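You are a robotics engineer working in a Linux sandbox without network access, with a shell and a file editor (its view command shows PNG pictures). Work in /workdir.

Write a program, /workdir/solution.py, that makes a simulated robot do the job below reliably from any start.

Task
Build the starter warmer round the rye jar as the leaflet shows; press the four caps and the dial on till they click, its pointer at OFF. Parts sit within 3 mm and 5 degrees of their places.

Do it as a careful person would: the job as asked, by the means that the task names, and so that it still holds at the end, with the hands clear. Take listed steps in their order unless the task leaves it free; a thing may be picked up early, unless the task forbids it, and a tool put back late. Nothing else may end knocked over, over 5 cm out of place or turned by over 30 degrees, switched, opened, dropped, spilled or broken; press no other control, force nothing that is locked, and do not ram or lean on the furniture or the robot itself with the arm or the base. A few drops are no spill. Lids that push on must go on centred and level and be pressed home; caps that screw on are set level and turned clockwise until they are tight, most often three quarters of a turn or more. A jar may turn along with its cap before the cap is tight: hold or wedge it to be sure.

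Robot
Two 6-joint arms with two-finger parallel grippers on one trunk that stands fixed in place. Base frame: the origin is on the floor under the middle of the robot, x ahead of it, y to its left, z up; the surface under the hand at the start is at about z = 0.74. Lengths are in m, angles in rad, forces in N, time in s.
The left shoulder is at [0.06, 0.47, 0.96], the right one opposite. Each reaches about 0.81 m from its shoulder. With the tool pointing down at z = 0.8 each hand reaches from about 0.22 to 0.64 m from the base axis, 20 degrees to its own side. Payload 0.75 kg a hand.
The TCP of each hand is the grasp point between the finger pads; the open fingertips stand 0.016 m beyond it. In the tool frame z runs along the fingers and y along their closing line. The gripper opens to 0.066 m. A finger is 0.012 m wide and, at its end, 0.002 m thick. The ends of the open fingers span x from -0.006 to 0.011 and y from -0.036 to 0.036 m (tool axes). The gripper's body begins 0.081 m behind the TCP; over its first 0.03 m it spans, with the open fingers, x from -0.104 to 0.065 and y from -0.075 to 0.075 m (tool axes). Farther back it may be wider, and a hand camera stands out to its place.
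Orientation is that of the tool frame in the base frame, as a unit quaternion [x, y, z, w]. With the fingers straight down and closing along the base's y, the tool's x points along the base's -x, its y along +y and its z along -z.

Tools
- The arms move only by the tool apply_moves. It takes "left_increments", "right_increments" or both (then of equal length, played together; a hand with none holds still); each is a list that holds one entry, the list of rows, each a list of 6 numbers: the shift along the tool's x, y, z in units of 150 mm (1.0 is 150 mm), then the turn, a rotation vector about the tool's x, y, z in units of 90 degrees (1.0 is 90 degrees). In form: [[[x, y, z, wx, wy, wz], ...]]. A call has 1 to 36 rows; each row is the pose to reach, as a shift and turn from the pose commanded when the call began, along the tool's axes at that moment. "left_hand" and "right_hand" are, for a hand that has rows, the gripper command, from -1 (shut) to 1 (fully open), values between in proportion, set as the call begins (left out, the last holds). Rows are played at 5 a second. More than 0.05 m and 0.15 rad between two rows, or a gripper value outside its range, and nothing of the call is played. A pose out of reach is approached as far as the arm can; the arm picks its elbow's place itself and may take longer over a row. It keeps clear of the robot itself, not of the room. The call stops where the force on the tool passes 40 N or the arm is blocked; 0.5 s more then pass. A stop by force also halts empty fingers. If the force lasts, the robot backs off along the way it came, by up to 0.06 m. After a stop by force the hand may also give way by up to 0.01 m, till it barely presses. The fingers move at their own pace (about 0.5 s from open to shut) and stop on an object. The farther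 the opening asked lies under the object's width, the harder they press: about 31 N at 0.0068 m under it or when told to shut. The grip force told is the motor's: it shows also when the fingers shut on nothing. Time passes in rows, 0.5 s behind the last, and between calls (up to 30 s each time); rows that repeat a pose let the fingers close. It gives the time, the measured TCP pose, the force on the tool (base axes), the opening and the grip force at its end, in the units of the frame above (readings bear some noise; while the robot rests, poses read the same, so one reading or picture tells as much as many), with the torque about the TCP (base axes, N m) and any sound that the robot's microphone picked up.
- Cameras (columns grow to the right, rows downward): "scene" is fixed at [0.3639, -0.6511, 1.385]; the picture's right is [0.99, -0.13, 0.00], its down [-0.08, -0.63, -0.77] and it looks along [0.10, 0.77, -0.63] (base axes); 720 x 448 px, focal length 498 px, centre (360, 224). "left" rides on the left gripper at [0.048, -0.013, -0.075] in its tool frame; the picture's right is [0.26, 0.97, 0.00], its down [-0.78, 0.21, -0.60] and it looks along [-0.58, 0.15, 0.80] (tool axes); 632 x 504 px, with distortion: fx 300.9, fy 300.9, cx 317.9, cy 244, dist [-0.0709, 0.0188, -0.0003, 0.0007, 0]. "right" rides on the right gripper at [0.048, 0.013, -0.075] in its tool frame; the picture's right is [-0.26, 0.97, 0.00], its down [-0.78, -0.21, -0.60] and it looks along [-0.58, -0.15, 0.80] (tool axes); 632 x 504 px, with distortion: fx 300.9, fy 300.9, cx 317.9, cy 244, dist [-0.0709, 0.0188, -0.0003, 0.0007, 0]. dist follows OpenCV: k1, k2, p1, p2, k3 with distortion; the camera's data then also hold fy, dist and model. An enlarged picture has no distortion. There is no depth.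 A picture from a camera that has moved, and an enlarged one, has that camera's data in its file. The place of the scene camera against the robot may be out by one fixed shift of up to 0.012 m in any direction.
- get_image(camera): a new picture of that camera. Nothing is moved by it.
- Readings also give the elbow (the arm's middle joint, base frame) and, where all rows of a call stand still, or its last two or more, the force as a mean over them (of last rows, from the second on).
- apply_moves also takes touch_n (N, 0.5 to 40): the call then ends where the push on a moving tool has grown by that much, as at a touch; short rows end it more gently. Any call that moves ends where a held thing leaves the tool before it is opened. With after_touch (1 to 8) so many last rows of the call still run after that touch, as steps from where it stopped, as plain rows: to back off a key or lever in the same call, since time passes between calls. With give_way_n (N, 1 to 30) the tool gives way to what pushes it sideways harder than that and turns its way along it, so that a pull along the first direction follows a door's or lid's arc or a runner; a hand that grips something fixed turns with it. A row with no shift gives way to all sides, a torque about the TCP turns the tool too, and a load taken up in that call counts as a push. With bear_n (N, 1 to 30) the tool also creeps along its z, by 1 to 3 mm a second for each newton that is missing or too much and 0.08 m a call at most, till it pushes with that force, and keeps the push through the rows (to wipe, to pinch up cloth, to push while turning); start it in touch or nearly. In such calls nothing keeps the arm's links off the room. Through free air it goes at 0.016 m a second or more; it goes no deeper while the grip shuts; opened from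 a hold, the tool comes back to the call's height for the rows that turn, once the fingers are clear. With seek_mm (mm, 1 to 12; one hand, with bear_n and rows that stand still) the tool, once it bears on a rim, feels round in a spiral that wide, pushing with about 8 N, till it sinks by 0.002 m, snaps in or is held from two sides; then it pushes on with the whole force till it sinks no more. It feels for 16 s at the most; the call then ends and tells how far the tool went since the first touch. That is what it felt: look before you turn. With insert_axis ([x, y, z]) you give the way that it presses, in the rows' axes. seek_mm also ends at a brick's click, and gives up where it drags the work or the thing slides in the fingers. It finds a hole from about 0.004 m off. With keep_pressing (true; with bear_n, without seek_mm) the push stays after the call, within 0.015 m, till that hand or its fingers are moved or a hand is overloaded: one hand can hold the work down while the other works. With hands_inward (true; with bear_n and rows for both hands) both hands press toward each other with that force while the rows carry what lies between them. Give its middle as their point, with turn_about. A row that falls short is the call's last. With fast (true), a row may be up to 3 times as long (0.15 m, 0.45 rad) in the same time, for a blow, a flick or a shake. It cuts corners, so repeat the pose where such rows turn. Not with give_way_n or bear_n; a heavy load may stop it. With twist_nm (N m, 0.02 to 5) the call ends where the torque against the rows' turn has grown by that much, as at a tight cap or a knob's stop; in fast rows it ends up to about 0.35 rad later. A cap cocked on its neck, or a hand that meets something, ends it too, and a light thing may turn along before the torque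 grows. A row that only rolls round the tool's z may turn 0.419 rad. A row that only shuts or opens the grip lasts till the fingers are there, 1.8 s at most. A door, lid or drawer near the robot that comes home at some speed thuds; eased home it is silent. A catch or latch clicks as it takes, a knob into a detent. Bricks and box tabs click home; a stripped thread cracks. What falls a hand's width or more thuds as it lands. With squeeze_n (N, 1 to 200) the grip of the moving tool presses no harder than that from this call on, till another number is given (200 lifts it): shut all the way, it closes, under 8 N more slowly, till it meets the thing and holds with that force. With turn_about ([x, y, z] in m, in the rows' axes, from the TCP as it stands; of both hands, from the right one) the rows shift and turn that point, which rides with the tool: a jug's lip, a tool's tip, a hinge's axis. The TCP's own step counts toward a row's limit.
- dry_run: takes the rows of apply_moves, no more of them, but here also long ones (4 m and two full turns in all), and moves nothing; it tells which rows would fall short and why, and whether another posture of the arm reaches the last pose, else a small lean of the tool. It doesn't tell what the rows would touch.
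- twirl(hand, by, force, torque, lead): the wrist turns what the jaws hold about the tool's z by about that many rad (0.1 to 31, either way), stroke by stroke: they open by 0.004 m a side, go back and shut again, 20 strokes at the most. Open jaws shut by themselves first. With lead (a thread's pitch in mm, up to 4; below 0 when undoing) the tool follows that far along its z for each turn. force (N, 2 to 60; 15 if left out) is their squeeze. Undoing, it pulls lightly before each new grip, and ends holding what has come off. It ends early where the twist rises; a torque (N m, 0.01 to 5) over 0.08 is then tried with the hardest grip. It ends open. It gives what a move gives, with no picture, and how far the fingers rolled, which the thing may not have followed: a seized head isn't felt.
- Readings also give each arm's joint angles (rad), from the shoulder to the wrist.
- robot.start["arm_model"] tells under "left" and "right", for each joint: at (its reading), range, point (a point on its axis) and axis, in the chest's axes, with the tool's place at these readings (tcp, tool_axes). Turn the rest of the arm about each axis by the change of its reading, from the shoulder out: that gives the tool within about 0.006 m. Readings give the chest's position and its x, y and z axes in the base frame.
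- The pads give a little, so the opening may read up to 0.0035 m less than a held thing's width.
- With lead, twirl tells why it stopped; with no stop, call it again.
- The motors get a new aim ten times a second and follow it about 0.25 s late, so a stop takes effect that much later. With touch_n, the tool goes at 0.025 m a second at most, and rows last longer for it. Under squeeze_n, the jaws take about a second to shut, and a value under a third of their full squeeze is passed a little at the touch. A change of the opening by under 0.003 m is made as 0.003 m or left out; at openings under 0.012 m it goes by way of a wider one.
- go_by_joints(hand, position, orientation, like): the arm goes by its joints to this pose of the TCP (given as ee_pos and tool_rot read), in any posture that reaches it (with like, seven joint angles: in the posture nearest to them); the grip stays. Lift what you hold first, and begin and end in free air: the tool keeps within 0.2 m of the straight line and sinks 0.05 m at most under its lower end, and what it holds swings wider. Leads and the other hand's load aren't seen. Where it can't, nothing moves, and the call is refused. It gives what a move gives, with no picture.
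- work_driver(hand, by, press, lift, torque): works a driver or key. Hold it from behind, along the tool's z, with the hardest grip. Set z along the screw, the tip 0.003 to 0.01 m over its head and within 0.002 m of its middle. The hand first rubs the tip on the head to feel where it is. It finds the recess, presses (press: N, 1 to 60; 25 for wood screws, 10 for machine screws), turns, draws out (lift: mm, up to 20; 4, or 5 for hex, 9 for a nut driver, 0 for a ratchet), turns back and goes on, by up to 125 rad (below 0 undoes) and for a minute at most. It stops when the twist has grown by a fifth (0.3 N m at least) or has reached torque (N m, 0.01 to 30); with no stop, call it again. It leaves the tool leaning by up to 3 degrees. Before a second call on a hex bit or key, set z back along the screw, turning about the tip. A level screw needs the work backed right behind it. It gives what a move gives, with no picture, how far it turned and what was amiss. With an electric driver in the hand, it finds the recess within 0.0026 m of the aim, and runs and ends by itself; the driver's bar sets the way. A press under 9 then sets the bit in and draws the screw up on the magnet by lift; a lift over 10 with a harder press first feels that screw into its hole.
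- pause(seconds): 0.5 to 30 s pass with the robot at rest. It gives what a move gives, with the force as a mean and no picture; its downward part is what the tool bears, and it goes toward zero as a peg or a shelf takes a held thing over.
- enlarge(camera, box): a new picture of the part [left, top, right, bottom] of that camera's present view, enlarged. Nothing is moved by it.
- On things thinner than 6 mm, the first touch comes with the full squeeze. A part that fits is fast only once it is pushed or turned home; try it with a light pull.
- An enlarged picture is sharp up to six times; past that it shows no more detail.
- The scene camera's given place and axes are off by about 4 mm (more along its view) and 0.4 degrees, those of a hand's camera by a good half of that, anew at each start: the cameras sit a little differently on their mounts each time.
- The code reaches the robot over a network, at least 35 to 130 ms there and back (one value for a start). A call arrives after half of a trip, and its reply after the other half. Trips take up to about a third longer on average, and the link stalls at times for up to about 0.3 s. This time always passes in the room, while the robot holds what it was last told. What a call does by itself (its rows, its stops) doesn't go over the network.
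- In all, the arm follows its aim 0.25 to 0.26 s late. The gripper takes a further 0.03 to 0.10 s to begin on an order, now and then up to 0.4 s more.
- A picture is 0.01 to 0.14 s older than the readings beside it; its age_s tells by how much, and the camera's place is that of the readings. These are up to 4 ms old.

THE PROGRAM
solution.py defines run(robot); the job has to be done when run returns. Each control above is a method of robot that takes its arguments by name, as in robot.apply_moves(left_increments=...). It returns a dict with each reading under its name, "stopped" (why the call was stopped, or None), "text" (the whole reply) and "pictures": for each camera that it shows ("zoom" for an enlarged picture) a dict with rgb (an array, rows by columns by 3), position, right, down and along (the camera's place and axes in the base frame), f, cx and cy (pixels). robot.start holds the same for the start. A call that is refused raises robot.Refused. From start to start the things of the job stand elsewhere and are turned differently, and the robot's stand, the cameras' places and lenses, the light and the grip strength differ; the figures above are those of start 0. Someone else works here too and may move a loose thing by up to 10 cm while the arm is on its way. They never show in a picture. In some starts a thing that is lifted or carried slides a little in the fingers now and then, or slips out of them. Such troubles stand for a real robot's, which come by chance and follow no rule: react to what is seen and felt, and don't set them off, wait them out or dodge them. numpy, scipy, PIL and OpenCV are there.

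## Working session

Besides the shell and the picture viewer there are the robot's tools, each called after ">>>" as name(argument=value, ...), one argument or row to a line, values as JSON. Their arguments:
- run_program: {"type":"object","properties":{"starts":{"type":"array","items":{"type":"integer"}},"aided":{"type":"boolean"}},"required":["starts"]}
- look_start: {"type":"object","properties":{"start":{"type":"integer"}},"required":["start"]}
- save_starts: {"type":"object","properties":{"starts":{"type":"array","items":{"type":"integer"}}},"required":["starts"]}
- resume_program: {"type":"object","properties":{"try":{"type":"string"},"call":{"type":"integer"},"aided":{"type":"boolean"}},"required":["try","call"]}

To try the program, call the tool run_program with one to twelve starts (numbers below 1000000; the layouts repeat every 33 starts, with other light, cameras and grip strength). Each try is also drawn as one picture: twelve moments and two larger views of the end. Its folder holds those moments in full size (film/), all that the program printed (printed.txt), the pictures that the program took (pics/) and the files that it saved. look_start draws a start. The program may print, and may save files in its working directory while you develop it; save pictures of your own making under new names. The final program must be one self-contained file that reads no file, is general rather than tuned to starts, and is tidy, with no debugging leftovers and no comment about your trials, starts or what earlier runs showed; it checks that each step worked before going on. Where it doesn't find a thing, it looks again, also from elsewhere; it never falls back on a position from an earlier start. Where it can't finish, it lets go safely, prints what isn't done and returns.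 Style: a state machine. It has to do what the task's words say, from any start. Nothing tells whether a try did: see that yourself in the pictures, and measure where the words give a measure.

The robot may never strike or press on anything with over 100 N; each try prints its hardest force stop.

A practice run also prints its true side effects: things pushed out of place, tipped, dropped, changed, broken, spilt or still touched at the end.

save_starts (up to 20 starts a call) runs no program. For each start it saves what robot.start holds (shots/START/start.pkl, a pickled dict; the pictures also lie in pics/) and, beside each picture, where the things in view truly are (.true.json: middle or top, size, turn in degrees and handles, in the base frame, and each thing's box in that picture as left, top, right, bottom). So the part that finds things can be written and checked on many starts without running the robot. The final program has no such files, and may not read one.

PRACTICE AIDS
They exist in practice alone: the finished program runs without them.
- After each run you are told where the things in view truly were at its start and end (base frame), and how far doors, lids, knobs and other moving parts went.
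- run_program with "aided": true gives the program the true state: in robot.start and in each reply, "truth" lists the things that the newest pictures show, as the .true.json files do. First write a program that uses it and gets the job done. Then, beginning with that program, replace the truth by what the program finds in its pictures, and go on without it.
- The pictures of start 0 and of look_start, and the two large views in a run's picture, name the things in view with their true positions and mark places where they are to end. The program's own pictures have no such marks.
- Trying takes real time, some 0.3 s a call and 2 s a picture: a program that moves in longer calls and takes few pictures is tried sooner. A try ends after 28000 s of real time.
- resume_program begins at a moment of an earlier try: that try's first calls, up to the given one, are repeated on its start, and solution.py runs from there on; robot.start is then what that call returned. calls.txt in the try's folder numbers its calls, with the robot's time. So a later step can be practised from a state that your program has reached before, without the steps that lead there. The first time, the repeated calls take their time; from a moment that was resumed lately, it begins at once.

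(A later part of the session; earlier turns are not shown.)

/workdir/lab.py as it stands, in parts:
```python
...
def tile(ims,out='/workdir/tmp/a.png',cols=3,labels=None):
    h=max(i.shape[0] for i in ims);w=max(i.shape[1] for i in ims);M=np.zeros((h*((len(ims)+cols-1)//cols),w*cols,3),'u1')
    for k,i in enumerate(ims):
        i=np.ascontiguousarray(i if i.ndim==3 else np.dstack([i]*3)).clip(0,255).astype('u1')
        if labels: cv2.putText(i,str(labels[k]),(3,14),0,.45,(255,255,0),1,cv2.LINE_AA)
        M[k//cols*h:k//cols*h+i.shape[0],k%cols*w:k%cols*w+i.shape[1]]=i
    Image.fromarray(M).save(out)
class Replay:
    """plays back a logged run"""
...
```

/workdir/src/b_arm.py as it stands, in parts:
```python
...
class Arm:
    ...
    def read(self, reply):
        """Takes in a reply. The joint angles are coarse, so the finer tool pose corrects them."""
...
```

```bash
cd /workdir; cat src/g_hands.py
```

```text
# ---------------------------------------------------------------- handling

# Where a part is aimed, in millimetres off its seat, at each try to get it in.
TRIES = ((0, 0), (0, 0), (2, 0), (-1, 1.7), (-1, -1.7))
STANDING = (0.005, 0.005, 0.0015, 0.004, 0.004, 0.05)  # how far from its expected pose a thing on the table may show
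ALONG_PADS = np.array([1, 0, 1, 0, 1, 0])  # the tool's twists in which a held part can slide
JOLTED = np.array([1, 1, 3, 2, 2, 1])  # how much more play a held part has once it has borne on something


class Hands:
    """Picks parts up and puts them down, each time guided by the hand's own camera."""

    def __init__(self, bench):
        self.bench, self.robot = bench, bench.robot

    # ---- looking from close by

    def sight(self, arm, thing):
        """Measures a thing from close by; returns its pose as this posture of the arm shows it.

        Of a part in a rack, the rack tells where its foot is and its own top how it leans.
        """
        bench, carrier = self.bench, self.bench.carrier(thing)
        view = bench.picture(arm, np.vstack([solid.corners for solid in thing.bodies()]), 0.015)
        outline, guess, spread = above(thing.outline, thing.crown), thing.frame, STANDING
        if carrier is bench.base:
            spread = np.r_[STANDING[:3], thing.stray[3:5], STANDING[5]]
        elif carrier:
            slot, spread = inverse(carrier.frame) @ thing.frame, thing.stance
            guess = self.accept(carrier, search(view, carrier.outline, carrier.frame, STANDING, bench.screens(carrier))) @ slot
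        return self.accept(thing, search(view, outline, guess, spread, bench.screens(thing)))

    def accept(self, thing, found):
        self.robot.note("sight", thing.name, untwist(inverse(thing.frame) @ found.frame) * 1e3, round(found.support, 2), found.count)
        if found.support < thing.sure or found.count < 12:
            raise Lost(thing, "is not where it was")
        thing.move(found.frame if thing in self.bench.base.riders else level(found.frame, thing.frame[2, 3]))
        return found.frame

    def sight_load(self, arm, view, jolted=False):
        """Measures how the part lies in the fingers, in which it may have slid down or, once jolted, up."""
        part, fingers = arm.load, view.fingers
        arm.check_hold()
        hold = arm.first_hold @ twist(untwist(inverse(arm.first_hold) @ arm.hold) * ALONG_PADS)
        view.fingers = [] if part.flush else fingers
        found = search(view, joined((part.outline, inverse(hold), ())), view.tool, part.play * JOLTED ** jolted,
                       lift=0.012 if jolted else -0.008)
        view.fingers = fingers
        self.robot.note("hold", untwist(inverse(view.tool) @ found.frame) * 1e3, round(found.support, 2), found.count)
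        if found.support > 0.35:
            arm.hold = hold @ inverse(found.frame) @ view.tool
        part.frame = view.tool @ inverse(arm.hold)

    def sight_assembly(self, view, without):
        """Measures the base by the marks on it that matter most and show well; returns its pose as this picture shows it."""
        base = self.bench.base
        for kinds, enough in (((Frame,), 35), ((Base, Post, Frame, Jar), 25)):
            found = search(view, self.bench.marks(kinds, without), base.frame, [0.003, 0.003, 0.0015, 0.003, 0.003, 0.008])
            if found.count >= enough and found.support >= 0.35:
                self.robot.note("base", untwist(inverse(base.frame) @ found.frame) * 1e3, round(found.support, 2), found.count, len(kinds))
                base.move(level(found.frame, BASE_TOP))
                return found.frame
        self.robot.note("base unseen", round(found.support, 2), found.count)
        if found.sought > 70:
            raise Lost(base, "is not where it was")
        return base.frame

    # ---- taking

    def grasp(self, arm, part, hold):
        """Shuts the fingers on a part, looking at it on the way down and once more before they close."""
        self.bench.travel(arm, arm.solve(part.frame @ standing_off(type(part), hold)), part.opening())
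        seen = self.sight(arm, part)
        arm.shift(seen @ standing_off(type(part), hold) @ flat(z=0.006))
        arm.shift(part.gripped(seen) @ hold @ flat(z=-0.014), stride=0.01)
        if arm.glide(part.gripped(seen) @ hold, np.zeros(3), gate=0.007) > 0.003:
            raise Lost(part, "is in the way of the fingers")
        astray = untwist(inverse(part.gripped(self.sight(arm, part)) @ hold) @ arm.tool)
        if np.hypot(*astray[:2]) > 0.004:
            raise Setback(f"the fingers are not round the middle of the {part.name}")
        arm.grip(0)
        self.robot.note("grip", astray * 1e3, arm.opening * 1e3)
        if abs(arm.opening - part.width + 0.001) > 0.004 or arm.opening < 0.0007:
            raise Lost(part, "is not between the fingers")
        arm.load = part
        arm.hold = arm.first_hold = hold @ twist(astray * ALONG_PADS)

    def lift(self, arm, height):
        """Takes the held part straight up, and out of what it stood in."""
        arm.shift(raised(arm.tool, height), stride=0.008)
        self.bench.lifted(arm.load)

    def let_go(self, arm):
        part = arm.load
        arm.grip(part.opening())
        arm.load = None
        arm.shift(arm.tool @ inverse(arm.hold) @ standing_off(type(part), arm.hold), stride=0.01)

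    def withdraw(self, arm):
        """Draws an empty hand back from among the things."""
        if clearance(arm.bulk(arm.joints, hand_balls(WIDEST)), self.bench.obstacles()) < 0.015:
            arm.grip(min(arm.opening + 0.008, WIDEST))
            path = [arm.drawn_in(arm.tool @ flat(z=-back)) for back in np.arange(1, 7) * 0.01]
            arm.pursue([joints for joints in path if joints is not None] or [arm.joints])

    # ---- putting

    def poise(self, arm, rim):
        """Brings the held part in line with a pose, a little above it."""
        height = max((arm.tool @ inverse(arm.hold))[2, 3] - rim[2, 3], 0.014)
        arm.shift(raised(rim, height) @ arm.hold, stride=0.005)
        arm.glide(raised(rim, 0.008) @ arm.hold, inverse(arm.hold)[:3, 3])

    def lower(self, arm, target, rise, past=0.002):
        """Eases the held part down to a pose, the last of the way inside something; returns how far it falls short."""
        return arm.glide(raised(target, -past) @ arm.hold, inverse(arm.hold)[:3, 3], gate=rise + past + 0.001) - past

    def set_down(self, arm, target):
        """Stands the held part on the table or in its rack, and lets go."""
        part, rise = arm.load, (RACK_TOP - RACK_FLOOR) * arm.load.racked
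        self.bench.travel(arm, arm.solve(raised(target, rise + HOVER) @ arm.hold))
        self.sight_load(arm, self.bench.picture(arm))
        for offset in TRIES:
            self.poise(arm, raised(target, rise))
            if self.lower(arm, target @ flat(*np.multiply(offset, MM)), rise) < 0.005:
                part.frame = level(arm.tool @ inverse(arm.hold), part.floor)
                return self.let_go(arm)
        raise Setback(f"the {part.name} does not go down")

    def enter(self, arm, seat, target):
        """Lowers the held part into a seat that guides it, feeling for the way where it lands on a rim; tells whether it is in."""
        part, short = arm.load, self.lower(arm, target, seat.rise)
        for _ in range(2):
            if short > seat.slack and not arm.clicked and part.sturdy:
                arm.seek()
                short = (arm.tool @ inverse(arm.hold))[2, 3] - target[2, 3]
                self.robot.note("seek", untwist(inverse(target) @ arm.tool @ inverse(arm.hold)) * 1e3)
                if short > seat.rise - 0.002:
                    break
        self.robot.note("down", short * 1e3, arm.force)
        if short < seat.slack and not (part.sturdy or part.clicks):
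            self.sight_load(arm, self.bench.picture(arm), jolted=True)
            self.robot.note("in", untwist(inverse(target) @ part.frame) * 1e3)
            return part.frame[2, 3] - target[2, 3] < seat.slack + 0.002 and lean_of(part.frame) < 5 * DEG
        return short < seat.slack or arm.clicked

    def land(self, arm, target):
        """Lowers the held part on a seat that does not guide it; tells whether it stands well there."""
        return self.lower(arm, target, 0.0, past=0.0) < 0.003 and apart(arm.tool @ inverse(arm.hold), target) < 0.0013

    def insert(self, arm, seat, place):
        """Carries the held part over its seat and puts it in, looking at both before each try."""
        part, bench = arm.load, self.bench
        bench.travel(arm, arm.solve(raised(bench.base.frame @ place, seat.rise + HOVER) @ arm.hold))
        for count, offset in enumerate((None,) + TRIES):
            view = bench.picture(arm)
            self.sight_load(arm, view, jolted=count > 1)
            target = self.sight_assembly(view, part) @ place
            if offset:
                if self.enter(arm, seat, target @ flat(*np.multiply(offset, MM))) if seat.rise else self.land(arm, target):
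                    part.frame = bench.base.frame @ place
                    return
                depth = target[2, 3] + seat.rise - (arm.tool @ inverse(arm.hold))[2, 3]
                arm.shift(raised(arm.tool, 0.004 + max(depth, 0)), stride=0.008)
            self.poise(arm, raised(target, seat.rise))
        raise Setback(f"the {part.name} does not go into its place")

    def press(self, arm):
        """Presses the held part down as hard as the grip allows, unless it has clicked already, and eases off."""
        if not arm.clicked:
            arm.bear(10, 15)
        arm.grip(None)

    def push(self, arm, part):
        """Presses a part that has just been let go harder, with the shut fingertips on its top."""
        start, heights = arm.tool, carry(arm.tool, PAD)[:, 2]
        tip = PAD[heights < heights.min() + 0.0005].mean(0)
        goal = flat(*carry(self.sight(arm, part), part.height * UP) - carry(start, tip)) @ start
        arm.grip(0)
        arm.shift(raised(goal, 0.009), stride=0.006)
        arm.glide(raised(goal, -0.003), tip, gate=0.007)
        arm.bear(10, 15, 20, 25, 30)
        arm.shift(start, stride=0.006, touching=True)
        arm.grip(part.opening())

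    def misfit(self, arm, seat):
        """Measures a part that has been let go; returns its shift and turn from its seat."""
        part, bench = seat.part, self.bench
        place = inverse(bench.base.frame) @ part.frame
        base = self.sight_assembly(bench.picture(arm), part)
        view = bench.picture(arm, np.vstack([solid.corners for solid in part.bodies()]), 0.015)
        outline = above(part.outline, part.crown)
        found = search(view, outline, part.turned(base @ place, [view]), part.stray, bench.screens(part), lift=0.008)
        error = untwist(level(inverse(base @ seat.place) @ found.frame))
        error[3], error[5] = lean_of(found.frame), wrap(error[5], seat.period) if seat.period else 0
        self.robot.note("check", error * 1e3, round(found.support, 2), found.count)
        if found.support < 0.35:
            raise Lost(part, "is not in its place")
        part.frame = bench.base.frame @ inverse(base) @ found.frame
        return error

    # ---- dragging

    def drag(self, drag):
        """Slides the base, or a rack, over the table leg by leg; the hand turns as the base is seen to turn."""
        arm, thing, bench = drag.arm, drag.thing, self.bench
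        self.grasp(arm, drag.handle, drag.hold)
        inward = inverse(thing.frame) @ drag.handle.frame @ drag.hold
        pivot, astray = flat(*carry(inward, drag.handle.pinch(drag.hold))), 0.0
        for step in drag.path:
            arm.shift(step @ pivot @ flat(yaw=astray) @ inverse(pivot) @ inward, stride=0.006, touching=True)
            thing.move(level(arm.tool @ inverse(inward), thing.floor))
            if thing is bench.base:
                view = bench.picture(arm)
                guesses = [thing.frame @ pivot @ flat(yaw=yaw) @ inverse(pivot) for yaw in (0, -0.08, 0.08)]
                found = max((fit([view], Base.outline, guess, [0.005, 0.005, 0.002, 0.01, 0.01, 0.1], COARSE) for guess in guesses),
                            key=lambda found: found.count)
                if found.support > 0.5:
                    thing.move(level(found.frame, BASE_TOP))
                    astray = wrap(yaw_of(thing.frame) - yaw_of(step))
                    astray -= np.clip(2 * astray, -0.06, 0.06)
                self.robot.note("drag", untwist(inverse(step) @ thing.frame) * 1e3, round(found.support, 2), arm.force, arm.opening * 1e3)
            if not arm.has_hold() or abs(astray) > 0.2:
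                raise Lost(thing, "does not follow the hand")
        self.let_go(arm)
```

```bash
cd /workdir; cat src/h_job.py; cat dev.py; cat exp/r_job.py
```

```text
# ---------------------------------------------------------------- the job

MOST_SETBACKS = 14
MOST_DRAGS = 9
MOST_ASIDES = 20
EASY = 4.0  # the cost up to which a direct way is taken without a thought of handing the part on


class Job:
    """The state machine. Each state does one thing and returns the next state."""

    def __init__(self, robot):
        self.robot, self.bench = robot, Bench(robot)
        self.hands, self.steps = Hands(self.bench), leaflet_steps()
        self.seat = self.plan = None  # the seat being filled, and the way being taken
        self.onward = self.arrange  # the state that had a part put aside
        self.origin = None  # where the part in the hand came from: its pose and what it stood in
        self.drags, self.asides = 0, 0  # how many drags there were, and how many parts were put aside
        self.stuck = []  # the parts not to be put aside any more
        self.trouble, self.setbacks = None, 0

    def run(self, state):
        while state:
            self.robot.state(self, state)
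            try:
                state = state()
            except (Setback, self.robot.Refused) as trouble:
                print(f"Setback: {trouble}.")
                self.trouble, self.setbacks = trouble, self.setbacks + 1
                if self.plan:
                    self.plan.arm.mishaps.append(self.plan.arm.tool)
                state = self.recover if self.setbacks <= MOST_SETBACKS else self.finish

    def seats(self):
        return [seat for step in self.steps for seat in step]

    # ---- getting ready

    def calibrate(self):
        bench = self.bench
        for arm in (bench.right, bench.left):
            bench.learn_wood(arm, bench.overview(arm, [(0.42, 0.05 * arm.side)]))
        bench.search_base()
        bench.calibrate(len(BASE_POSTURES))
        return self.survey

    def survey(self):
        """Finds all things; while some are missing, it looks from further places."""
        bench, views = self.bench, []
        for shift in ((0, 0), (0.06, 0.07), (-0.05, -0.08)):
            for arm in bench.arms:
                new = bench.overview(arm, np.add(SURVEY_SPOTS[arm.name], shift))
                bench.learn_wood(arm, new)
                views += new
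            missing = bench.take_stock(views)
            if not missing:
                return self.arrange
        raise Setback("not found: " + ", ".join(missing))

    def arrange(self):
        """Step 1: stands the racks and the base where the hands can work, with what is in the way put aside."""
        bench, self.seat, self.onward = self.bench, None, self.arrange
        racks = [rack for rack in bench.all(PostRack) + bench.all(PaneRack) if rack.riders]
        for thing in racks + [bench.base] * all(isinstance(part, (Dial, Plate)) for part in bench.base.riders):
            self.plan = self.drags < MOST_DRAGS and plan_drag(bench, thing, self.stuck)
            if self.plan and not self.plan.in_the_way:
                return self.drag
            if self.plan:
                part, path = self.plan.in_the_way[0], self.plan.path
                swept = [solid.at(step) for step in path for solid in thing.solids]
                self.plan = plan_aside(bench, part, swept, path[-1] if thing is bench.base else bench.base.frame)
                self.stuck += [] if self.plan else [part]
                return self.pick if self.plan else self.arrange
        return self.clear

    def drag(self):
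        self.drags += 1
        self.hands.drag(self.plan)
        return self.arrange

    def clear(self):
        """Moves away what the walls would shut in, and measures the base anew if it has moved."""
        bench = self.bench
        if apart(bench.base.frame, bench.stands[-1]) > 0.01:
            bench.calibrate(4)
        for part in bench.loose():
            if isinstance(part, (Frame, Cap, Lid, Toppled)) and part not in self.stuck and apart(part.frame, bench.base.frame) < 0.2 and hindered(bench, part, 4, [TOWER.at(bench.base.frame)]):
                self.plan = plan_aside(bench, part, [], bench.base.frame)
                self.stuck.append(part)
                if self.plan:
                    return self.pick
        return self.choose

    # ---- one part after the other

    def choose(self):
        """Takes up the leaflet's next step: its farthest seat first, with the part that is easiest to bring."""
        bench, self.onward = self.bench, self.choose
        step = next((step for step in self.steps if not all(seat.done for seat in step)), None)
        if step is None:
            return self.finish
        for part in bench.all(Toppled):
            self.seat, self.plan = None, plan_righting(bench, part)
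            if self.plan:
                return self.pick
            if all(other in bench.base.riders for other in bench.all(part.upright)) and part.upright is step[0].kind:
                raise Lost(part, "cannot be stood up")
        seats = sorted((seat for seat in step if not seat.done),
                       key=lambda seat: (not seat.part, -reaches(bench, (bench.base.frame @ seat.place)[:, 3])[0]))
        for seat in seats:
            parts = [seat.part] if seat.part else [part for part in bench.all(seat.kind) if part not in bench.base.riders]
            self.seat, self.plan = seat, best_plan(bench, parts, seat.targets(bench.base.frame), seat)
            if not (seat.kind.racked or seat.part or self.plan and self.plan.cost < EASY):
                relay = plan_relay(bench, parts, seat, self.plan.cost - 2 if self.plan else np.inf)
                if relay:
                    self.seat, self.plan = None, relay
            if self.plan:
                return self.reseat if seat.part else self.pick
        self.seat, self.plan = None, plan_access(bench, parts)
        if self.plan:
            return self.pick
        raise Lost(parts[0], "cannot be brought to its place")

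    def pick(self):
        arm, part = self.plan.arm, self.plan.part
        self.asides += not self.seat
        if self.asides > MOST_ASIDES:
            return self.finish
        self.hands.grasp(arm, part, self.plan.hold)
        self.origin = part.frame, self.bench.carrier(part)
        self.hands.lift(arm, part.lift)
        return self.insert if self.seat else self.put_aside

    def put_aside(self):
        self.hands.set_down(self.plan.arm, self.plan.target)
        if isinstance(self.plan.part, Toppled):
            self.bench.relocate(self.plan.part)
        return self.onward

    def insert(self):
        arm, seat, base = self.plan.arm, self.seat, self.bench.base
        turn = yaw_of(inverse(base.frame @ seat.place) @ self.plan.target)
        arm.clicked = False
        self.hands.insert(arm, seat, seat.place @ flat(yaw=turn - (wrap(turn, seat.period) if seat.period else 0)))
        seat.part = arm.load
        base.riders.append(seat.part)
        return self.press if seat.kind.clicks else self.release

    def press(self):
        self.hands.press(self.plan.arm)
        return self.release

    def release(self):
        self.hands.let_go(self.plan.arm)
        self.seat.clicked = self.seat.kind.clicks and self.plan.arm.clicked
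        return self.check

    def check(self):
        """Looks at how a part sits; of a cap that has clicked and not come off again, that tells enough."""
        seat, base = self.seat, self.bench.base
        if seat.period or not seat.clicked:
            x, y, z, lean, _, turn = self.hands.misfit(self.plan.arm, seat)
            astray = np.hypot(x, y) > seat.kind.leeway or z > max(seat.slack, seat.kind.leeway) or lean > 3.5 * DEG
            if abs(turn) > 3 * DEG or astray and not seat.clicked:
                raise Setback(f"the {seat.kind.name} does not sit right")
            if seat.kind.clicks and not seat.clicked:
                return self.push
        offset = inverse(base.frame @ seat.place) @ seat.part.frame
        seat.part.frame = base.frame @ seat.place @ (flat(yaw=yaw_of(offset)) if seat.rise else level(offset, 0.0))
        seat.done = True
        return self.choose

    def push(self):
        arm, seat = self.plan.arm, self.seat
        self.hands.push(arm, seat.part)
        seat.clicked = arm.clicked
        if not seat.clicked:
            raise Setback(f"the {seat.kind.name} has not clicked")
        return self.check

    def reseat(self):
        """Takes hold of a part that does not sit right: to turn and press it, or to lift it and put it in anew."""
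        arm, seat, part = self.plan.arm, self.seat, self.seat.part
        self.hands.grasp(arm, part, self.plan.hold)
        arm.clicked = seat.clicked
        if not part.clicks or not seat.clicked and apart(part.frame, self.bench.base.frame @ seat.place) > 0.0025:
            seat.part = None
            self.hands.lift(arm, seat.rise + 0.008)
            return self.insert
        if seat.period:
            turn = yaw_of(inverse(part.frame) @ self.bench.base.frame @ seat.place)
            arm.shift(arm.tool @ inverse(arm.hold) @ flat(yaw=turn) @ arm.hold)
        return self.press

    # ---- when something has gone wrong, and at the end

    def free_hands(self):
        """Puts back what a hand holds and draws both hands clear; returns a part that has slipped out, if any."""
        bench, fallen = self.bench, None
        for arm in bench.arms:
            part = arm.load
            if part and not arm.has_hold():
                arm.load = None
                if not isinstance(self.plan, Drag):
                    fallen, part.frame = part, level(arm.tool @ inverse(arm.hold), part.floor)
                    bench.lifted(part)
            elif part and (part is bench.base or bench.carrier(part)):
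                self.hands.let_go(arm)
            elif part:
                self.hands.set_down(arm, self.origin[0])
                if self.origin[1]:
                    self.origin[1].riders.append(part)
            self.hands.withdraw(arm)
        return fallen

    def recover(self):
        """Frees the hands and looks for what is lost; what slipped out over its rack or its seat is sought there first."""
        bench, seat = self.bench, self.seat
        fallen = self.free_hands()
        if not bench.clutter:
            return self.calibrate
        if fallen and seat and apart(fallen.frame, bench.base.frame @ seat.place) < 0.01:
            seat.part, fallen.frame = fallen, level(fallen.frame, (bench.base.frame @ seat.place)[2, 3])
            bench.base.riders.append(fallen)
            self.plan.arm.grip(fallen.opening())
            return self.check
        lost = fallen or getattr(self.trouble, "thing", None)
        if fallen and fallen.racked and apart(fallen.frame, self.origin[0]) < 0.01:
            fallen.frame = self.origin[0]
            self.origin[1].riders.append(fallen)
        elif lost:
            for seat in self.seats():
                if seat.part is lost:
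                    seat.part, seat.done = None, False
                    bench.lifted(lost)
            bench.relocate(bench.carrier(lost) or lost)
        return self.arrange

    def finish(self):
        """Leaves the hands empty and clear, and tells what is not done."""
        for action in [self.free_hands] + [lambda arm=arm: self.bench.park(arm) for arm in self.bench.arms]:
            try:
                action()
            except (Setback, self.robot.Refused) as trouble:
                print(f"While clearing the hands: {trouble}.")
        left = [seat.kind.name for seat in self.seats() if not seat.done]
        print("Not done: " + ", ".join(left) + "." if left else "The warmer is built.")


def run(robot):
    job = Job(robot)
    job.run(job.calibrate)


# ================================================================ development harness
import sys, pickle as _pk, time as _tm, os as _os, traceback as _tb
class _Lost(Lost):
    def __init__(s,*a): Exception.__init__(s,*a)
class Logged:
    def __init__(s, robot):
        s._r = robot; s.start = robot.start; s.Refused = robot.Refused; s.log = []; s.truth = robot.start.get('truth'); s.offset = 0; s.scene = robot.start.get('pictures', {}).get('scene')
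        s.log.append(('start', {}, s._slim(robot.start), 0))
    def _slim(s, r):
        d = {a: b for a, b in r.items() if a != 'pictures'}
        d['pictures'] = {c: {a: b for a, b in p.items() if a != 'rgb'} for c, p in r.get('pictures', {}).items()}
        return d
    def __getattr__(s, name):
        if name.startswith('_'): raise AttributeError(name)
        def call(**k):
            t = _tm.time()
            try: r = getattr(s._r, name)(**k)
            except s.Refused as e:
                s.log.append((name, k, {'refused': str(e)}, 0)); print('REFUSED', e); raise
            s.log.append((name, k, s._slim(r), _tm.time() - t))
            if r.get('truth'): s.truth = r['truth']
            extra = [l for l in r['text'].split('\n') if not l.startswith(('time_s', 'left_', 'right_', 'chest', 'left joints', 'right joints', 'taken', 'stops so far')) and 'of its own' not in l]
            if extra: print('   [%d %.1fs]' % (s.offset + len(s.log) - 1, r.get('time_s', 0)), ' | '.join(extra)[:400])
            return r
        return call
    def note(s, *a):
        if a[0] == 'glide':
            s.trail = getattr(s, '_trail', []); s._trail = s.trail + ['%.1f,%.1f,%.0f/%.0f' % (*a[1], a[2][2])]; return
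        if getattr(s, '_trail', None): print('   glide', ' '.join(s._trail)); s._trail = []
        print('  ', *[np.round(x, 1) if isinstance(x, (np.ndarray, np.floating)) else x for x in a])
    def spy(s, p, half=0.09):
        c = s.scene
        v = View(c); u = v.pixels(np.array(p)); h = half * v.focal / np.linalg.norm(np.array(p) - v.eye)
        s.enlarge(camera='scene', box=[int(x) for x in np.clip([u[0] - h * 1.6, u[1] - h, u[0] + h * 1.6, u[1] + h], 0, [720, 448, 720, 448])])
    def mark(s, state, label):
        n = s.offset + len(s.log) - 1
        class P(_pk.Pickler):
            def persistent_id(_, o):
                if o is s: return ('robot',)
                if isinstance(o, type) and o.__name__ == 'Tipped': return ('tipped', o.upright.__name__, o.tip)
                if isinstance(o, type) and globals().get(o.__name__) is o and o.__module__ == __name__: return ('class', o.__name__)
        P(open('ck_%d.pkl' % n, 'wb')).dump((state, n, s.scene))
        print('@%d %.0fs %s' % (n, max(l[2].get('time_s', 0) for l in s.log[-4:]), label))
    def state(s, job, state):
        n = state.__name__
        if n in ('arrange', 'choose', 'recover'): s.mark((job, n), n)
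        if n == 'drag':
            p = job.plan; print(n, p.thing.name, p.arm.name, 'tilt %.0f' % (np.arcsin(-p.hold[2, 0]) / DEG), p.thing.frame[:2, 3].round(3), '->', p.path[-1][:2, 3].round(3), '%.0f' % (wrap(yaw_of(p.path[-1]) - yaw_of(p.thing.frame)) / DEG))
        if n in ('pick', 'reseat', 'push'):
            p = job.plan; print(n, p.part.name, p.arm.name, 'tilt %.0f cost %.1f' % (np.arcsin(-p.hold[2, 0]) / DEG, p.cost), p.part.frame[:2, 3].round(3), '->', p.target[:2, 3].round(3), '%.0f' % (wrap(yaw_of(p.target) - yaw_of(p.part.frame)) / DEG))
        if n == 'recover': s.troubles = getattr(s, '_troubles', []); s._troubles = s.troubles + ['@%d %s' % (s.offset + len(s.log) - 1, job.trouble)]
        if n == 'recover' and len(s._troubles) > LIMIT: raise EOFError
    def restore(s):
        if s.start['time_s'] < 1: return None
        class U(_pk.Unpickler):
            def persistent_load(_, p): return s if p[0] == 'robot' else toppled(globals()[p[1]], p[2]) if p[0] == 'tipped' else _Lost if p[1]=='Lost' else globals()[p[1]]
        state, s.offset, s.scene = U(open(open('/workdir/resume.txt').read().strip(), 'rb')).load()
        for a in state[0].bench.arms: a.__dict__.setdefault('mishaps', []); a.__dict__.setdefault('first_hold', a.hold)
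        state[0].__dict__.setdefault('onward', state[0].choose)
        return state
    def save(s):
        _pk.dump(s.log, open('log.pkl', 'wb'))
def run(robot):
    robot = Logged(robot)
    np.set_printoptions(precision=4, suppress=True, linewidth=200)
    try: dev_run(robot)
    except Exception: print('\n'.join(l for l in _tb.format_exc().split('\n') if '~~' not in l and '^^' not in l)[-900:])
    finally:
        robot.save(); sys.stdout.write('#' * 0)

LIMIT=6
def dev_run(robot):
    # the long log goes to a file; only setbacks and the end are printed
    import builtins
    out=open('trace.txt','w');real=builtins.print
    def both(*a,**k):
        real(*a,**k,file=out,flush=True)
        t=' '.join(map(str,a))
        if t.startswith(('Setback','Not done','The warmer','While','Traceback','REFUSED')) or 'Error' in t or 'thud' in t: real('@%d'%(robot.offset+len(robot.log)-1),t[-500:] if 'Error' in t else t[:130])
    globals()['print']=both
    job,name=robot.restore() or (Job(robot),'calibrate')
    try: job.run(getattr(job,name))
    except EOFError: pass
```

```bash
cd /workdir; grep -n -B14 -A3 "post is not where\|post rack is not" runs/035_start85/trace.txt | cut -c1-260 | head -110
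```

```text
79-   hold [ 0.3  0.3 -0.2 -2.7 -2.2  1.1] 0.93 39
80-   base [-0.1  0.4 -0.1 -0.3  0.5  2. ] 0.93 100 4
81-   glide 0.6,-1.1,5/-2 0.5,-0.5,5/1 0.1,0.1,3/-1 0.4,0.8,2/-0 -0.1,-0.2,-2/0
82-   hold [ 0.   0.2 -0.  -2.9  1.6  0.5] 0.93 39
83-   base [ 0.  -0.  -0.1  0.1  0.3 -0.5] 0.94 98 4
84-   glide 0.1,0.0,6/1 -0.3,-0.5,3/1 -0.5,-0.5,3/0 -0.2,-0.1,2/0 -0.2,0.1,1/1 -0.1,0.2,1/0 -0.3,0.1,0/3
85-   base [-0.1 -0.2  0.2 -0.4  0.5  0.4] 0.95 122 4
86-   check [ 0.2  0.9 -0.1  1.2  0.   0. ] 0.87 47
87-@325 431s choose
88-pick post left tilt 10 cost 0.5 [0.498 0.347] -> [0.399 0.003] -83
89-   sight post rack [   6.4   -1.3    1.3    0.6   -0.4 -188.4] 0.91 59
90-   sight post [ -0.   -0.    0.9   4.  -20.   -0.3] 0.64 18
91-   glide -2.9,0.4,10/2 -1.5,0.6,8/3 -1.5,0.6,8/2 -0.6,0.2,8/2 -0.7,0.3,8/2 0.6,-0.6,7/2 -0.6,-0.4,6/2 0.3,0.1,5/2 0.1,-0.2,5/1 -0.0,-0.0,5/2 0.1,-0.1,3/2 0.3,-0.2,2/1 0.2,-0.2,-0/2
92-   sight post rack [-0.3  1.8 -0.2  0.1 -0.  -0.2] 1.0 4
93:Setback: the post rack is not where it was.
94-@344 452s recover
95-@352 461s arrange
96-@352 461s choose
--
137-   grip [ 1.6  0.1 -1.5  0.5 -1.6  7.3] 15.2
138-   hold [-0.1  0.  -0.  11.8 -1.8  2.2] 0.86 96
139-   base [-0.5  0.8  0.   1.3 -0.7 -0.4] 0.94 105 4
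140-   glide 0.2,1.0,2/1 0.0,1.1,2/2 -0.0,1.1,2/1 -0.8,0.5,1/-0 -0.8,0.4,1/0 -0.7,0.4,1/-0 -0.7,0.3,1/1 0.0,-0.5,1/0 -0.1,-0.6,-1/1
141-   hold [ 0.   0.  -0.  10.9  0.9  4. ] 0.87 97
142-   base [ 0.1 -0.1  0.   1.2 -0.5  0.3] 0.96 108 4
143-   glide 1.2,-1.8,29/1 1.1,-1.8,27/2 -0.1,-0.2,27/0 -0.0,0.6,24/1 0.2,0.4,22/1 0.1,0.5,22/0 0.7,-0.2,22/0 1.0,-0.5,21/1 1.1,-0.8,21/2 -0.1,-0.1,19/0 -0.2,-0.2,18/2 -0.2,0.0,17/2 -0.3,-0.1,13/2 -0.2,-0.3,9/2 -0.1,-0.2,7/2 -0.2,-0.3,5/2 -0.2,-0.1,3/3 -0.0,-0
144-   down -1.3 [1.1 0.  8.1]
145-   base [-0.  -0.3  0.2  0.7 -0.6  0.1] 0.87 171 4
146-   check [ 0.7 -0.2  0.2  1.2  0.   0.6] 1.0 29
147-@501 606s choose
148-pick post left tilt -5 cost 0.1 [0.499 0.348] -> [0.299 0.103] -72
149-   sight post rack [ 0.4 -0.2  1.3  2.  -0.7  1.5] 0.81 67
150-   sight post [-0.  -0.   1.2  1.3 -1.5 11.9] 0.39 12
151:Setback: the post is not where it was.
152-@503 611s recover
153-@509 616s arrange
154-@509 616s choose
155-pick post left tilt -0 cost 0.1 [0.5   0.349] -> [0.299 0.103] 18
156-   sight post rack [ 0.6 -0.6  1.   0.8  3.   1.4] 0.78 126
157-   sight post [ 0.  -0.   0.9  2.2  3.3 11. ] 0.38 11
158:Setback: the post is not where it was.
159-@511 622s recover
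160-@517 630s arrange
161-@517 630s choose
162-pick post left tilt -0 cost 0.1 [0.5   0.349] -> [0.299 0.103] -162
163-   sight post rack [-0.4 -0.9  0.8  0.7 -3.1  2.6] 0.8 129
164-   sight post [-0.  -0.   0.6  1.6 -5.2 12.4] 0.43 13
165:Setback: the post is not where it was.
166-@519 634s recover
167-@525 641s arrange
168-@525 641s choose
```

```bash
cd /workdir; cat lab.py | head -80; cat tmp/v7.py
```

```text
"""offline helpers: exec(open('/workdir/lab.py').read())"""
import glob as _g, pickle, sys, json, time
for _f in sorted(_g.glob('/workdir/src/*.py')): exec(compile(open(_f).read(),_f,'exec'))
from PIL import Image, ImageDraw
np.set_printoptions(precision=3,suppress=True,linewidth=200)
def overlay(view,items,k=1,im=None):
    im=cv2.resize(view.rgb,None,fx=k,fy=k,interpolation=cv2.INTER_CUBIC) if im is None else im
    for pts,col in items:
        for u in view.pixels(np.asarray(pts).reshape(-1,3)):
            if np.all(abs(u)<5e3): cv2.circle(im,tuple(int(a) for a in np.round(((u+.5)*k-.5)*16)),16,col,-1,cv2.LINE_AA,4)
    return im
def wire(solid,n=12):
    h=ConvexHull(solid.corners);P=[]
    for i,s in enumerate(h.simplices):
        for j,nb in enumerate(h.neighbors[i]):
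            if nb>i and abs(h.equations[i,:3]@h.equations[nb,:3])<.9999:
                a,b=solid.corners[np.delete(s,j)];P.append(a+np.linspace(0,1,n)[:,None]*(b-a))
    return np.vstack(P)
def tile(ims,out='/workdir/tmp/a.png',cols=3,labels=None):
    h=max(i.shape[0] for i in ims);w=max(i.shape[1] for i in ims);M=np.zeros((h*((len(ims)+cols-1)//cols),w*cols,3),'u1')
    for k,i in enumerate(ims):
        i=np.ascontiguousarray(i if i.ndim==3 else np.dstack([i]*3)).clip(0,255).astype('u1')
        if labels: cv2.putText(i,str(labels[k]),(3,14),0,.45,(255,255,0),1,cv2.LINE_AA)
        M[k//cols*h:k//cols*h+i.shape[0],k%cols*w:k%cols*w+i.shape[1]]=i
    Image.fromarray(M).save(out)
class Replay:
    """plays back a logged run"""
    class Refused(Exception): pass
    def __init__(s,run):
        s.dir=f'/workdir/runs/{run}';s.log=pickle.load(open(s.dir+'/log.pkl','rb'));s.i=0
        files=sorted((f for f in _g.glob(s.dir+'/pics/*.png') if '/000_' not in f),key=lambda f:int(f.split('/')[-1].split('_')[0]))
        s.files={}
        idx=[i for i,l in enumerate(s.log) if i and l[2].get('pictures')]
        for i,f in zip(idx[::-1],files[::-1]): s.files[i]=f
        s.start=s.reply(0);s.truth=s.start.get('truth')
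    def reply(s,i):
        r=dict(s.log[i][2])
        if 'refused' in r: raise s.Refused(r['refused'])
        r['pictures']={c:dict(p,rgb=np.array(Image.open(s.files[i] if i else f'{s.dir}/pics/000_{c}.png').convert('RGB'))) for c,p in r['pictures'].items() if i or _g.glob(f'{s.dir}/pics/000_{c}.png')}
        return r
    def __getattr__(s,name):
        if name.startswith('_'): raise AttributeError(name)
        def call(**k):
            s.i+=1
            if s.i>=len(s.log) or s.log[s.i][0]!=name: raise EOFError(f'replay ends at {s.i}: {name}')
            return s.reply(s.i)
        return call
def truth(start):
    seen={}
    for c in('scene','left','right'):
        for t in json.load(open(f'/workdir/shots/{start}/pics/000_{c}.true.json'))['things']: seen[(t['name'],tuple(t['centre']))]=t
    return list(seen.values())
class Shot:
    def __init__(s,n): s.start=pickle.load(open(f'/workdir/shots/{n}/start.pkl','rb'))
def load_cal(run):
    r=Replay(run);c=pickle.load(open(r.dir+'/cal.pkl','rb'));b=Bench(r);b.base=Base(c['base'])
    if 'errors' not in c:
        b.sightings=[(b.left if s[0]=='left' else b.right,)+s[1:] for s in c['sight']];b.base[2,3]=BASE_TOP
        for a in b.arms:a.correct(np.r_[c['cal'][a.name][0],np.zeros(11)])
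        b.calibrate();m=b.calibrate();print(run,np.sqrt((m**2).mean(1)).round(1),carry(b.base,[0,-.0285,0])-[t for t in c['truth'] if t['name']=='warmer base'][0]['centre'])
        c['errors']=[a.errors for a in b.arms];c['base']=b.base;pickle.dump(c,open(r.dir+'/cal.pkl','wb'))
    for a,e in zip(b.arms,c['errors']):a.correct(e)
    return r,b,c
def views_of(r,b):
    """all hand views of a replay with their log index"""
    out=[]
    for i,l in enumerate(r.log):
        if 'left_ee_pos' in l[2]:
            for a in b.arms:a.read(l[2])
        elif l[0] in('get_image','enlarge') and l[1]['camera']!='scene':
            a=b.left if l[1]['camera']=='left' else b.right
            v=View(list(r.reply(i)['pictures'].values())[0],a);v.index=i;v.zoom=l[0]=='enlarge';out.append(v)
    return out
STARTS=(0,1,2,4,5,7,9,13,15,16,18,19)
def rectify(v,F,half,size=440,step=5,gamma=1,label=''):
    res=2*half/size;s=(np.arange(size)-size/2+.5)*res;X,Y=np.meshgrid(s,-s)
    im=sample(v.rgb,v.pixels(carry(F,np.stack([X,Y,0*X],-1))));im=(255*(im/255)**gamma).astype('u1');o=im.copy()
    for m in range(-int(half*1e3/step)*step,int(half*1e3)+1,step):
        u=int(round(size/2+m*1e-3/res-.5));cv2.line(o,(u,0),(u,size),(255,0,0));cv2.line(o,(0,size-1-u),(size,size-1-u),(255,0,0))
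        cv2.putText(im,str(m),(u-6,size-3),0,.35,(0,0,255));cv2.putText(im,str(m),(0,size-u+3),0,.35,(0,0,255))
exec(open('/workdir/lab.py').read())
run=sys.argv[1];r=Replay(run)
z=[i for i in r.files if r.log[i][0]=='enlarge'][::-1]
print(sorted(z))
z=sorted(z)[int(sys.argv[2]):int(sys.argv[3])]
ims=[cv2.resize((255*(np.array(Image.open(r.files[i]).convert('RGB'))/255)**.6).astype('u1'),(300,240),interpolation=cv2.INTER_AREA) for i in z]
tile(ims,cols=5,labels=z)
```

```bash
cd /workdir; sed -n 80,140p lab.py; sed -n 168,185p runs/035_start85/trace.txt | cut -c1-220; cat > tmp/v8.py <<'E'
exec(open('/workdir/lab.py').read())
run=sys.argv[1];r=Replay(run)
z=[int(a) for a in sys.argv[2:]]
z=[max(i for i in r.files if i<=a) for a in z]
ims=[np.array(Image.open(r.files[i]).convert('RGB')) for i in z]
tile([cv2.resize(i,(500,400),interpolation=cv2.INTER_AREA) for i in ims],cols=3,labels=z)
E
python3 tmp/v8.py 035_start85 344 503 511 519 527 327
```

```text
        cv2.putText(im,str(m),(u-6,size-3),0,.35,(0,0,255));cv2.putText(im,str(m),(0,size-u+3),0,.35,(0,0,255))
    im=cv2.addWeighted(im,.7,o,.3,0);cv2.putText(im,label,(30,14),0,.45,(255,255,0),1,cv2.LINE_AA);return im
def upright(v,c):
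    d=unit((np.array(c)-v.eye)*[1,1,0]);return pose(np.stack([np.cross(d,UP),UP,-d],1),c)

class _Lost(Lost):
    def __init__(s,*a): Exception.__init__(s,*a)
class Quiet:
    def note(s,*a): print('  ',*[np.round(x,1) if isinstance(x,(np.ndarray,np.floating)) else x for x in a])
def load_ck(path,robot=None):
    class U(pickle.Unpickler):
        def persistent_load(_,p): return (robot or Quiet()) if p[0]=='robot' else toppled(globals()[p[1]],p[2]) if p[0]=='tipped' else _Lost if p[1]=='Lost' else globals()[p[1]]
    state=U(open('/workdir/runs/'+path+'.pkl','rb')).load()[0]
    for a in state[0].bench.arms: a.__dict__.setdefault('mishaps', []); a.__dict__.setdefault('first_hold', a.hold)
    return state
def view_at(run,b,i):
    """the view taken at call i of a run, with the bench's calibration"""
    r=Replay(run) if isinstance(run,str) else run
    k=max(j for j in range(i) if 'left_ee_pos' in r.log[j][2])
    for a in b.arms:a.read(r.log[k][2])
    a=b.left if r.log[i][1]['camera']=='left' else b.right
    return View(list(r.reply(i)['pictures'].values())[0],a)
def shots(run,lo,hi):
    r=Replay(run);return [(i,r.log[i][0][0],r.files[i].split('/')[-1][:3]) for i in range(lo,min(hi,len(r.log))) if i in r.files]
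def drawn(view,outline,frame,reach=.0012,screens=(),k=1):
    m=measure(view,outline,frame,reach,screens);im=overlay(view,[(carry(frame,m[:,:3]),(255,0,0))],k)
    for r in m:
        if r[7]>5: cv2.circle(im,tuple(int(a) for a in np.round(((r[3:5]+.5)*k-.5)*16)),16,(0,255,0),-1,cv2.LINE_AA,4)
    return im

class _A: pass
def prep(v):
    if isinstance(v.rgb,str): v.rgb=np.array(Image.open(v.rgb).convert('RGB'))
    a=_A();a.wood=v.arm_wood;v.arm=a;return v
def sights(kind): return pickle.load(open('/workdir/tmp/sights_%s.pkl'%kind,'rb'))

def load_search(d):
    """rebuild the view and arguments of a recorded search (exp/rp.py)"""
    v=object.__new__(View);v.__dict__.update({k:x for k,x in d['view'].items() if k not in('wood','fingers')})
    v.fingers=[Solid(c) for c in d['view']['fingers']];v.features={};v.arm=_A();v.arm.wood=d['view']['wood']
    v.rgb=np.array(Image.open(d['file']).convert('RGB'));rows=d['rows']
    return v,(lambda eye:rows),d['guess'],d['spread'],[Solid(c) for c in d['screens']]
def all_searches(pat=''):
    return [d for f in sorted(_g.glob(f'/workdir/tmp/S_{pat}*.pkl')) for d in pickle.load(open(f,'rb'))]
@525 641s choose
pick post left tilt -15 cost 1.1 [0.499 0.349] -> [0.299 0.103] 18
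   sight post rack [ 0.5 -0.5  1.4  1.   0.2  1.7] 0.89 102
   sight post [-0.  -0.   1.4  0.4 -4.2 72.1] 0.59 19
   glide -0.5,-1.4,12/2 -0.3,-0.9,9/2 -0.2,-0.1,9/2 -0.1,-0.1,8/2 0.1,-0.0,7/2 -0.2,0.0,6/3 -0.0,0.6,5/1 -0.3,0.8,4/2 -0.7,0.8,1/1 0.6,-0.0,-1/2
   sight post rack [ 0.4  0.  -0.7 -1.5  0.   0.2] 0.82 99
   sight post [-0.   0.  -0.3 -4.1 -9.2 94.8] 1.0 28
   grip [  0.    0.3  -1.1 -21.9   0.7  83.6] 15.2
   hold [ -1.3  -0.1  -0.5  18.8   2.  -12.8] 0.77 84
   base [-0.2 -0.2 -0.6 -0.3  1.7  1.1] 0.78 123 4
   glide 0.3,2.3,5/0 -0.2,1.6,5/0 -0.2,0.4,5/1 1.0,-2.0,4/2 -0.1,-0.1,2/0 -0.5,0.3,1/1 -0.4,0.1,-2/1
   hold [ -0.1  -0.   -0.   12.9  -4.  -14.5] 0.79 86
   base [-0.1  0.2 -0.6 -0.5  2.7 -1.3] 0.81 131 4
   glide 0.7,0.2,27/2 0.6,0.6,26/2 0.1,1.0,25/1 -0.4,0.8,25/2 -0.4,1.0,25/0 0.8,-0.7,24/2 -0.5,1.4,23/-0 0.3,-0.3,23/2 0.0,-0.7,23/2 0.3,-0.9,22/3 0.0,-0.7,22/3 0.0,-0.4,21/2 0.1,-0.5,20/3 -0.1,-0.3,18/2 -0.8,0.8,15/1 -0
   down 0.5 [ 0.1 -1.1  9.2]
   base [ 0.3 -0.2 -0.5 -1.7  1.3 -0.2] 0.87 227 4
   check [-0.1 -0.4  1.5  2.   0.   0.3] 1.0 32
@578 692s choose
```

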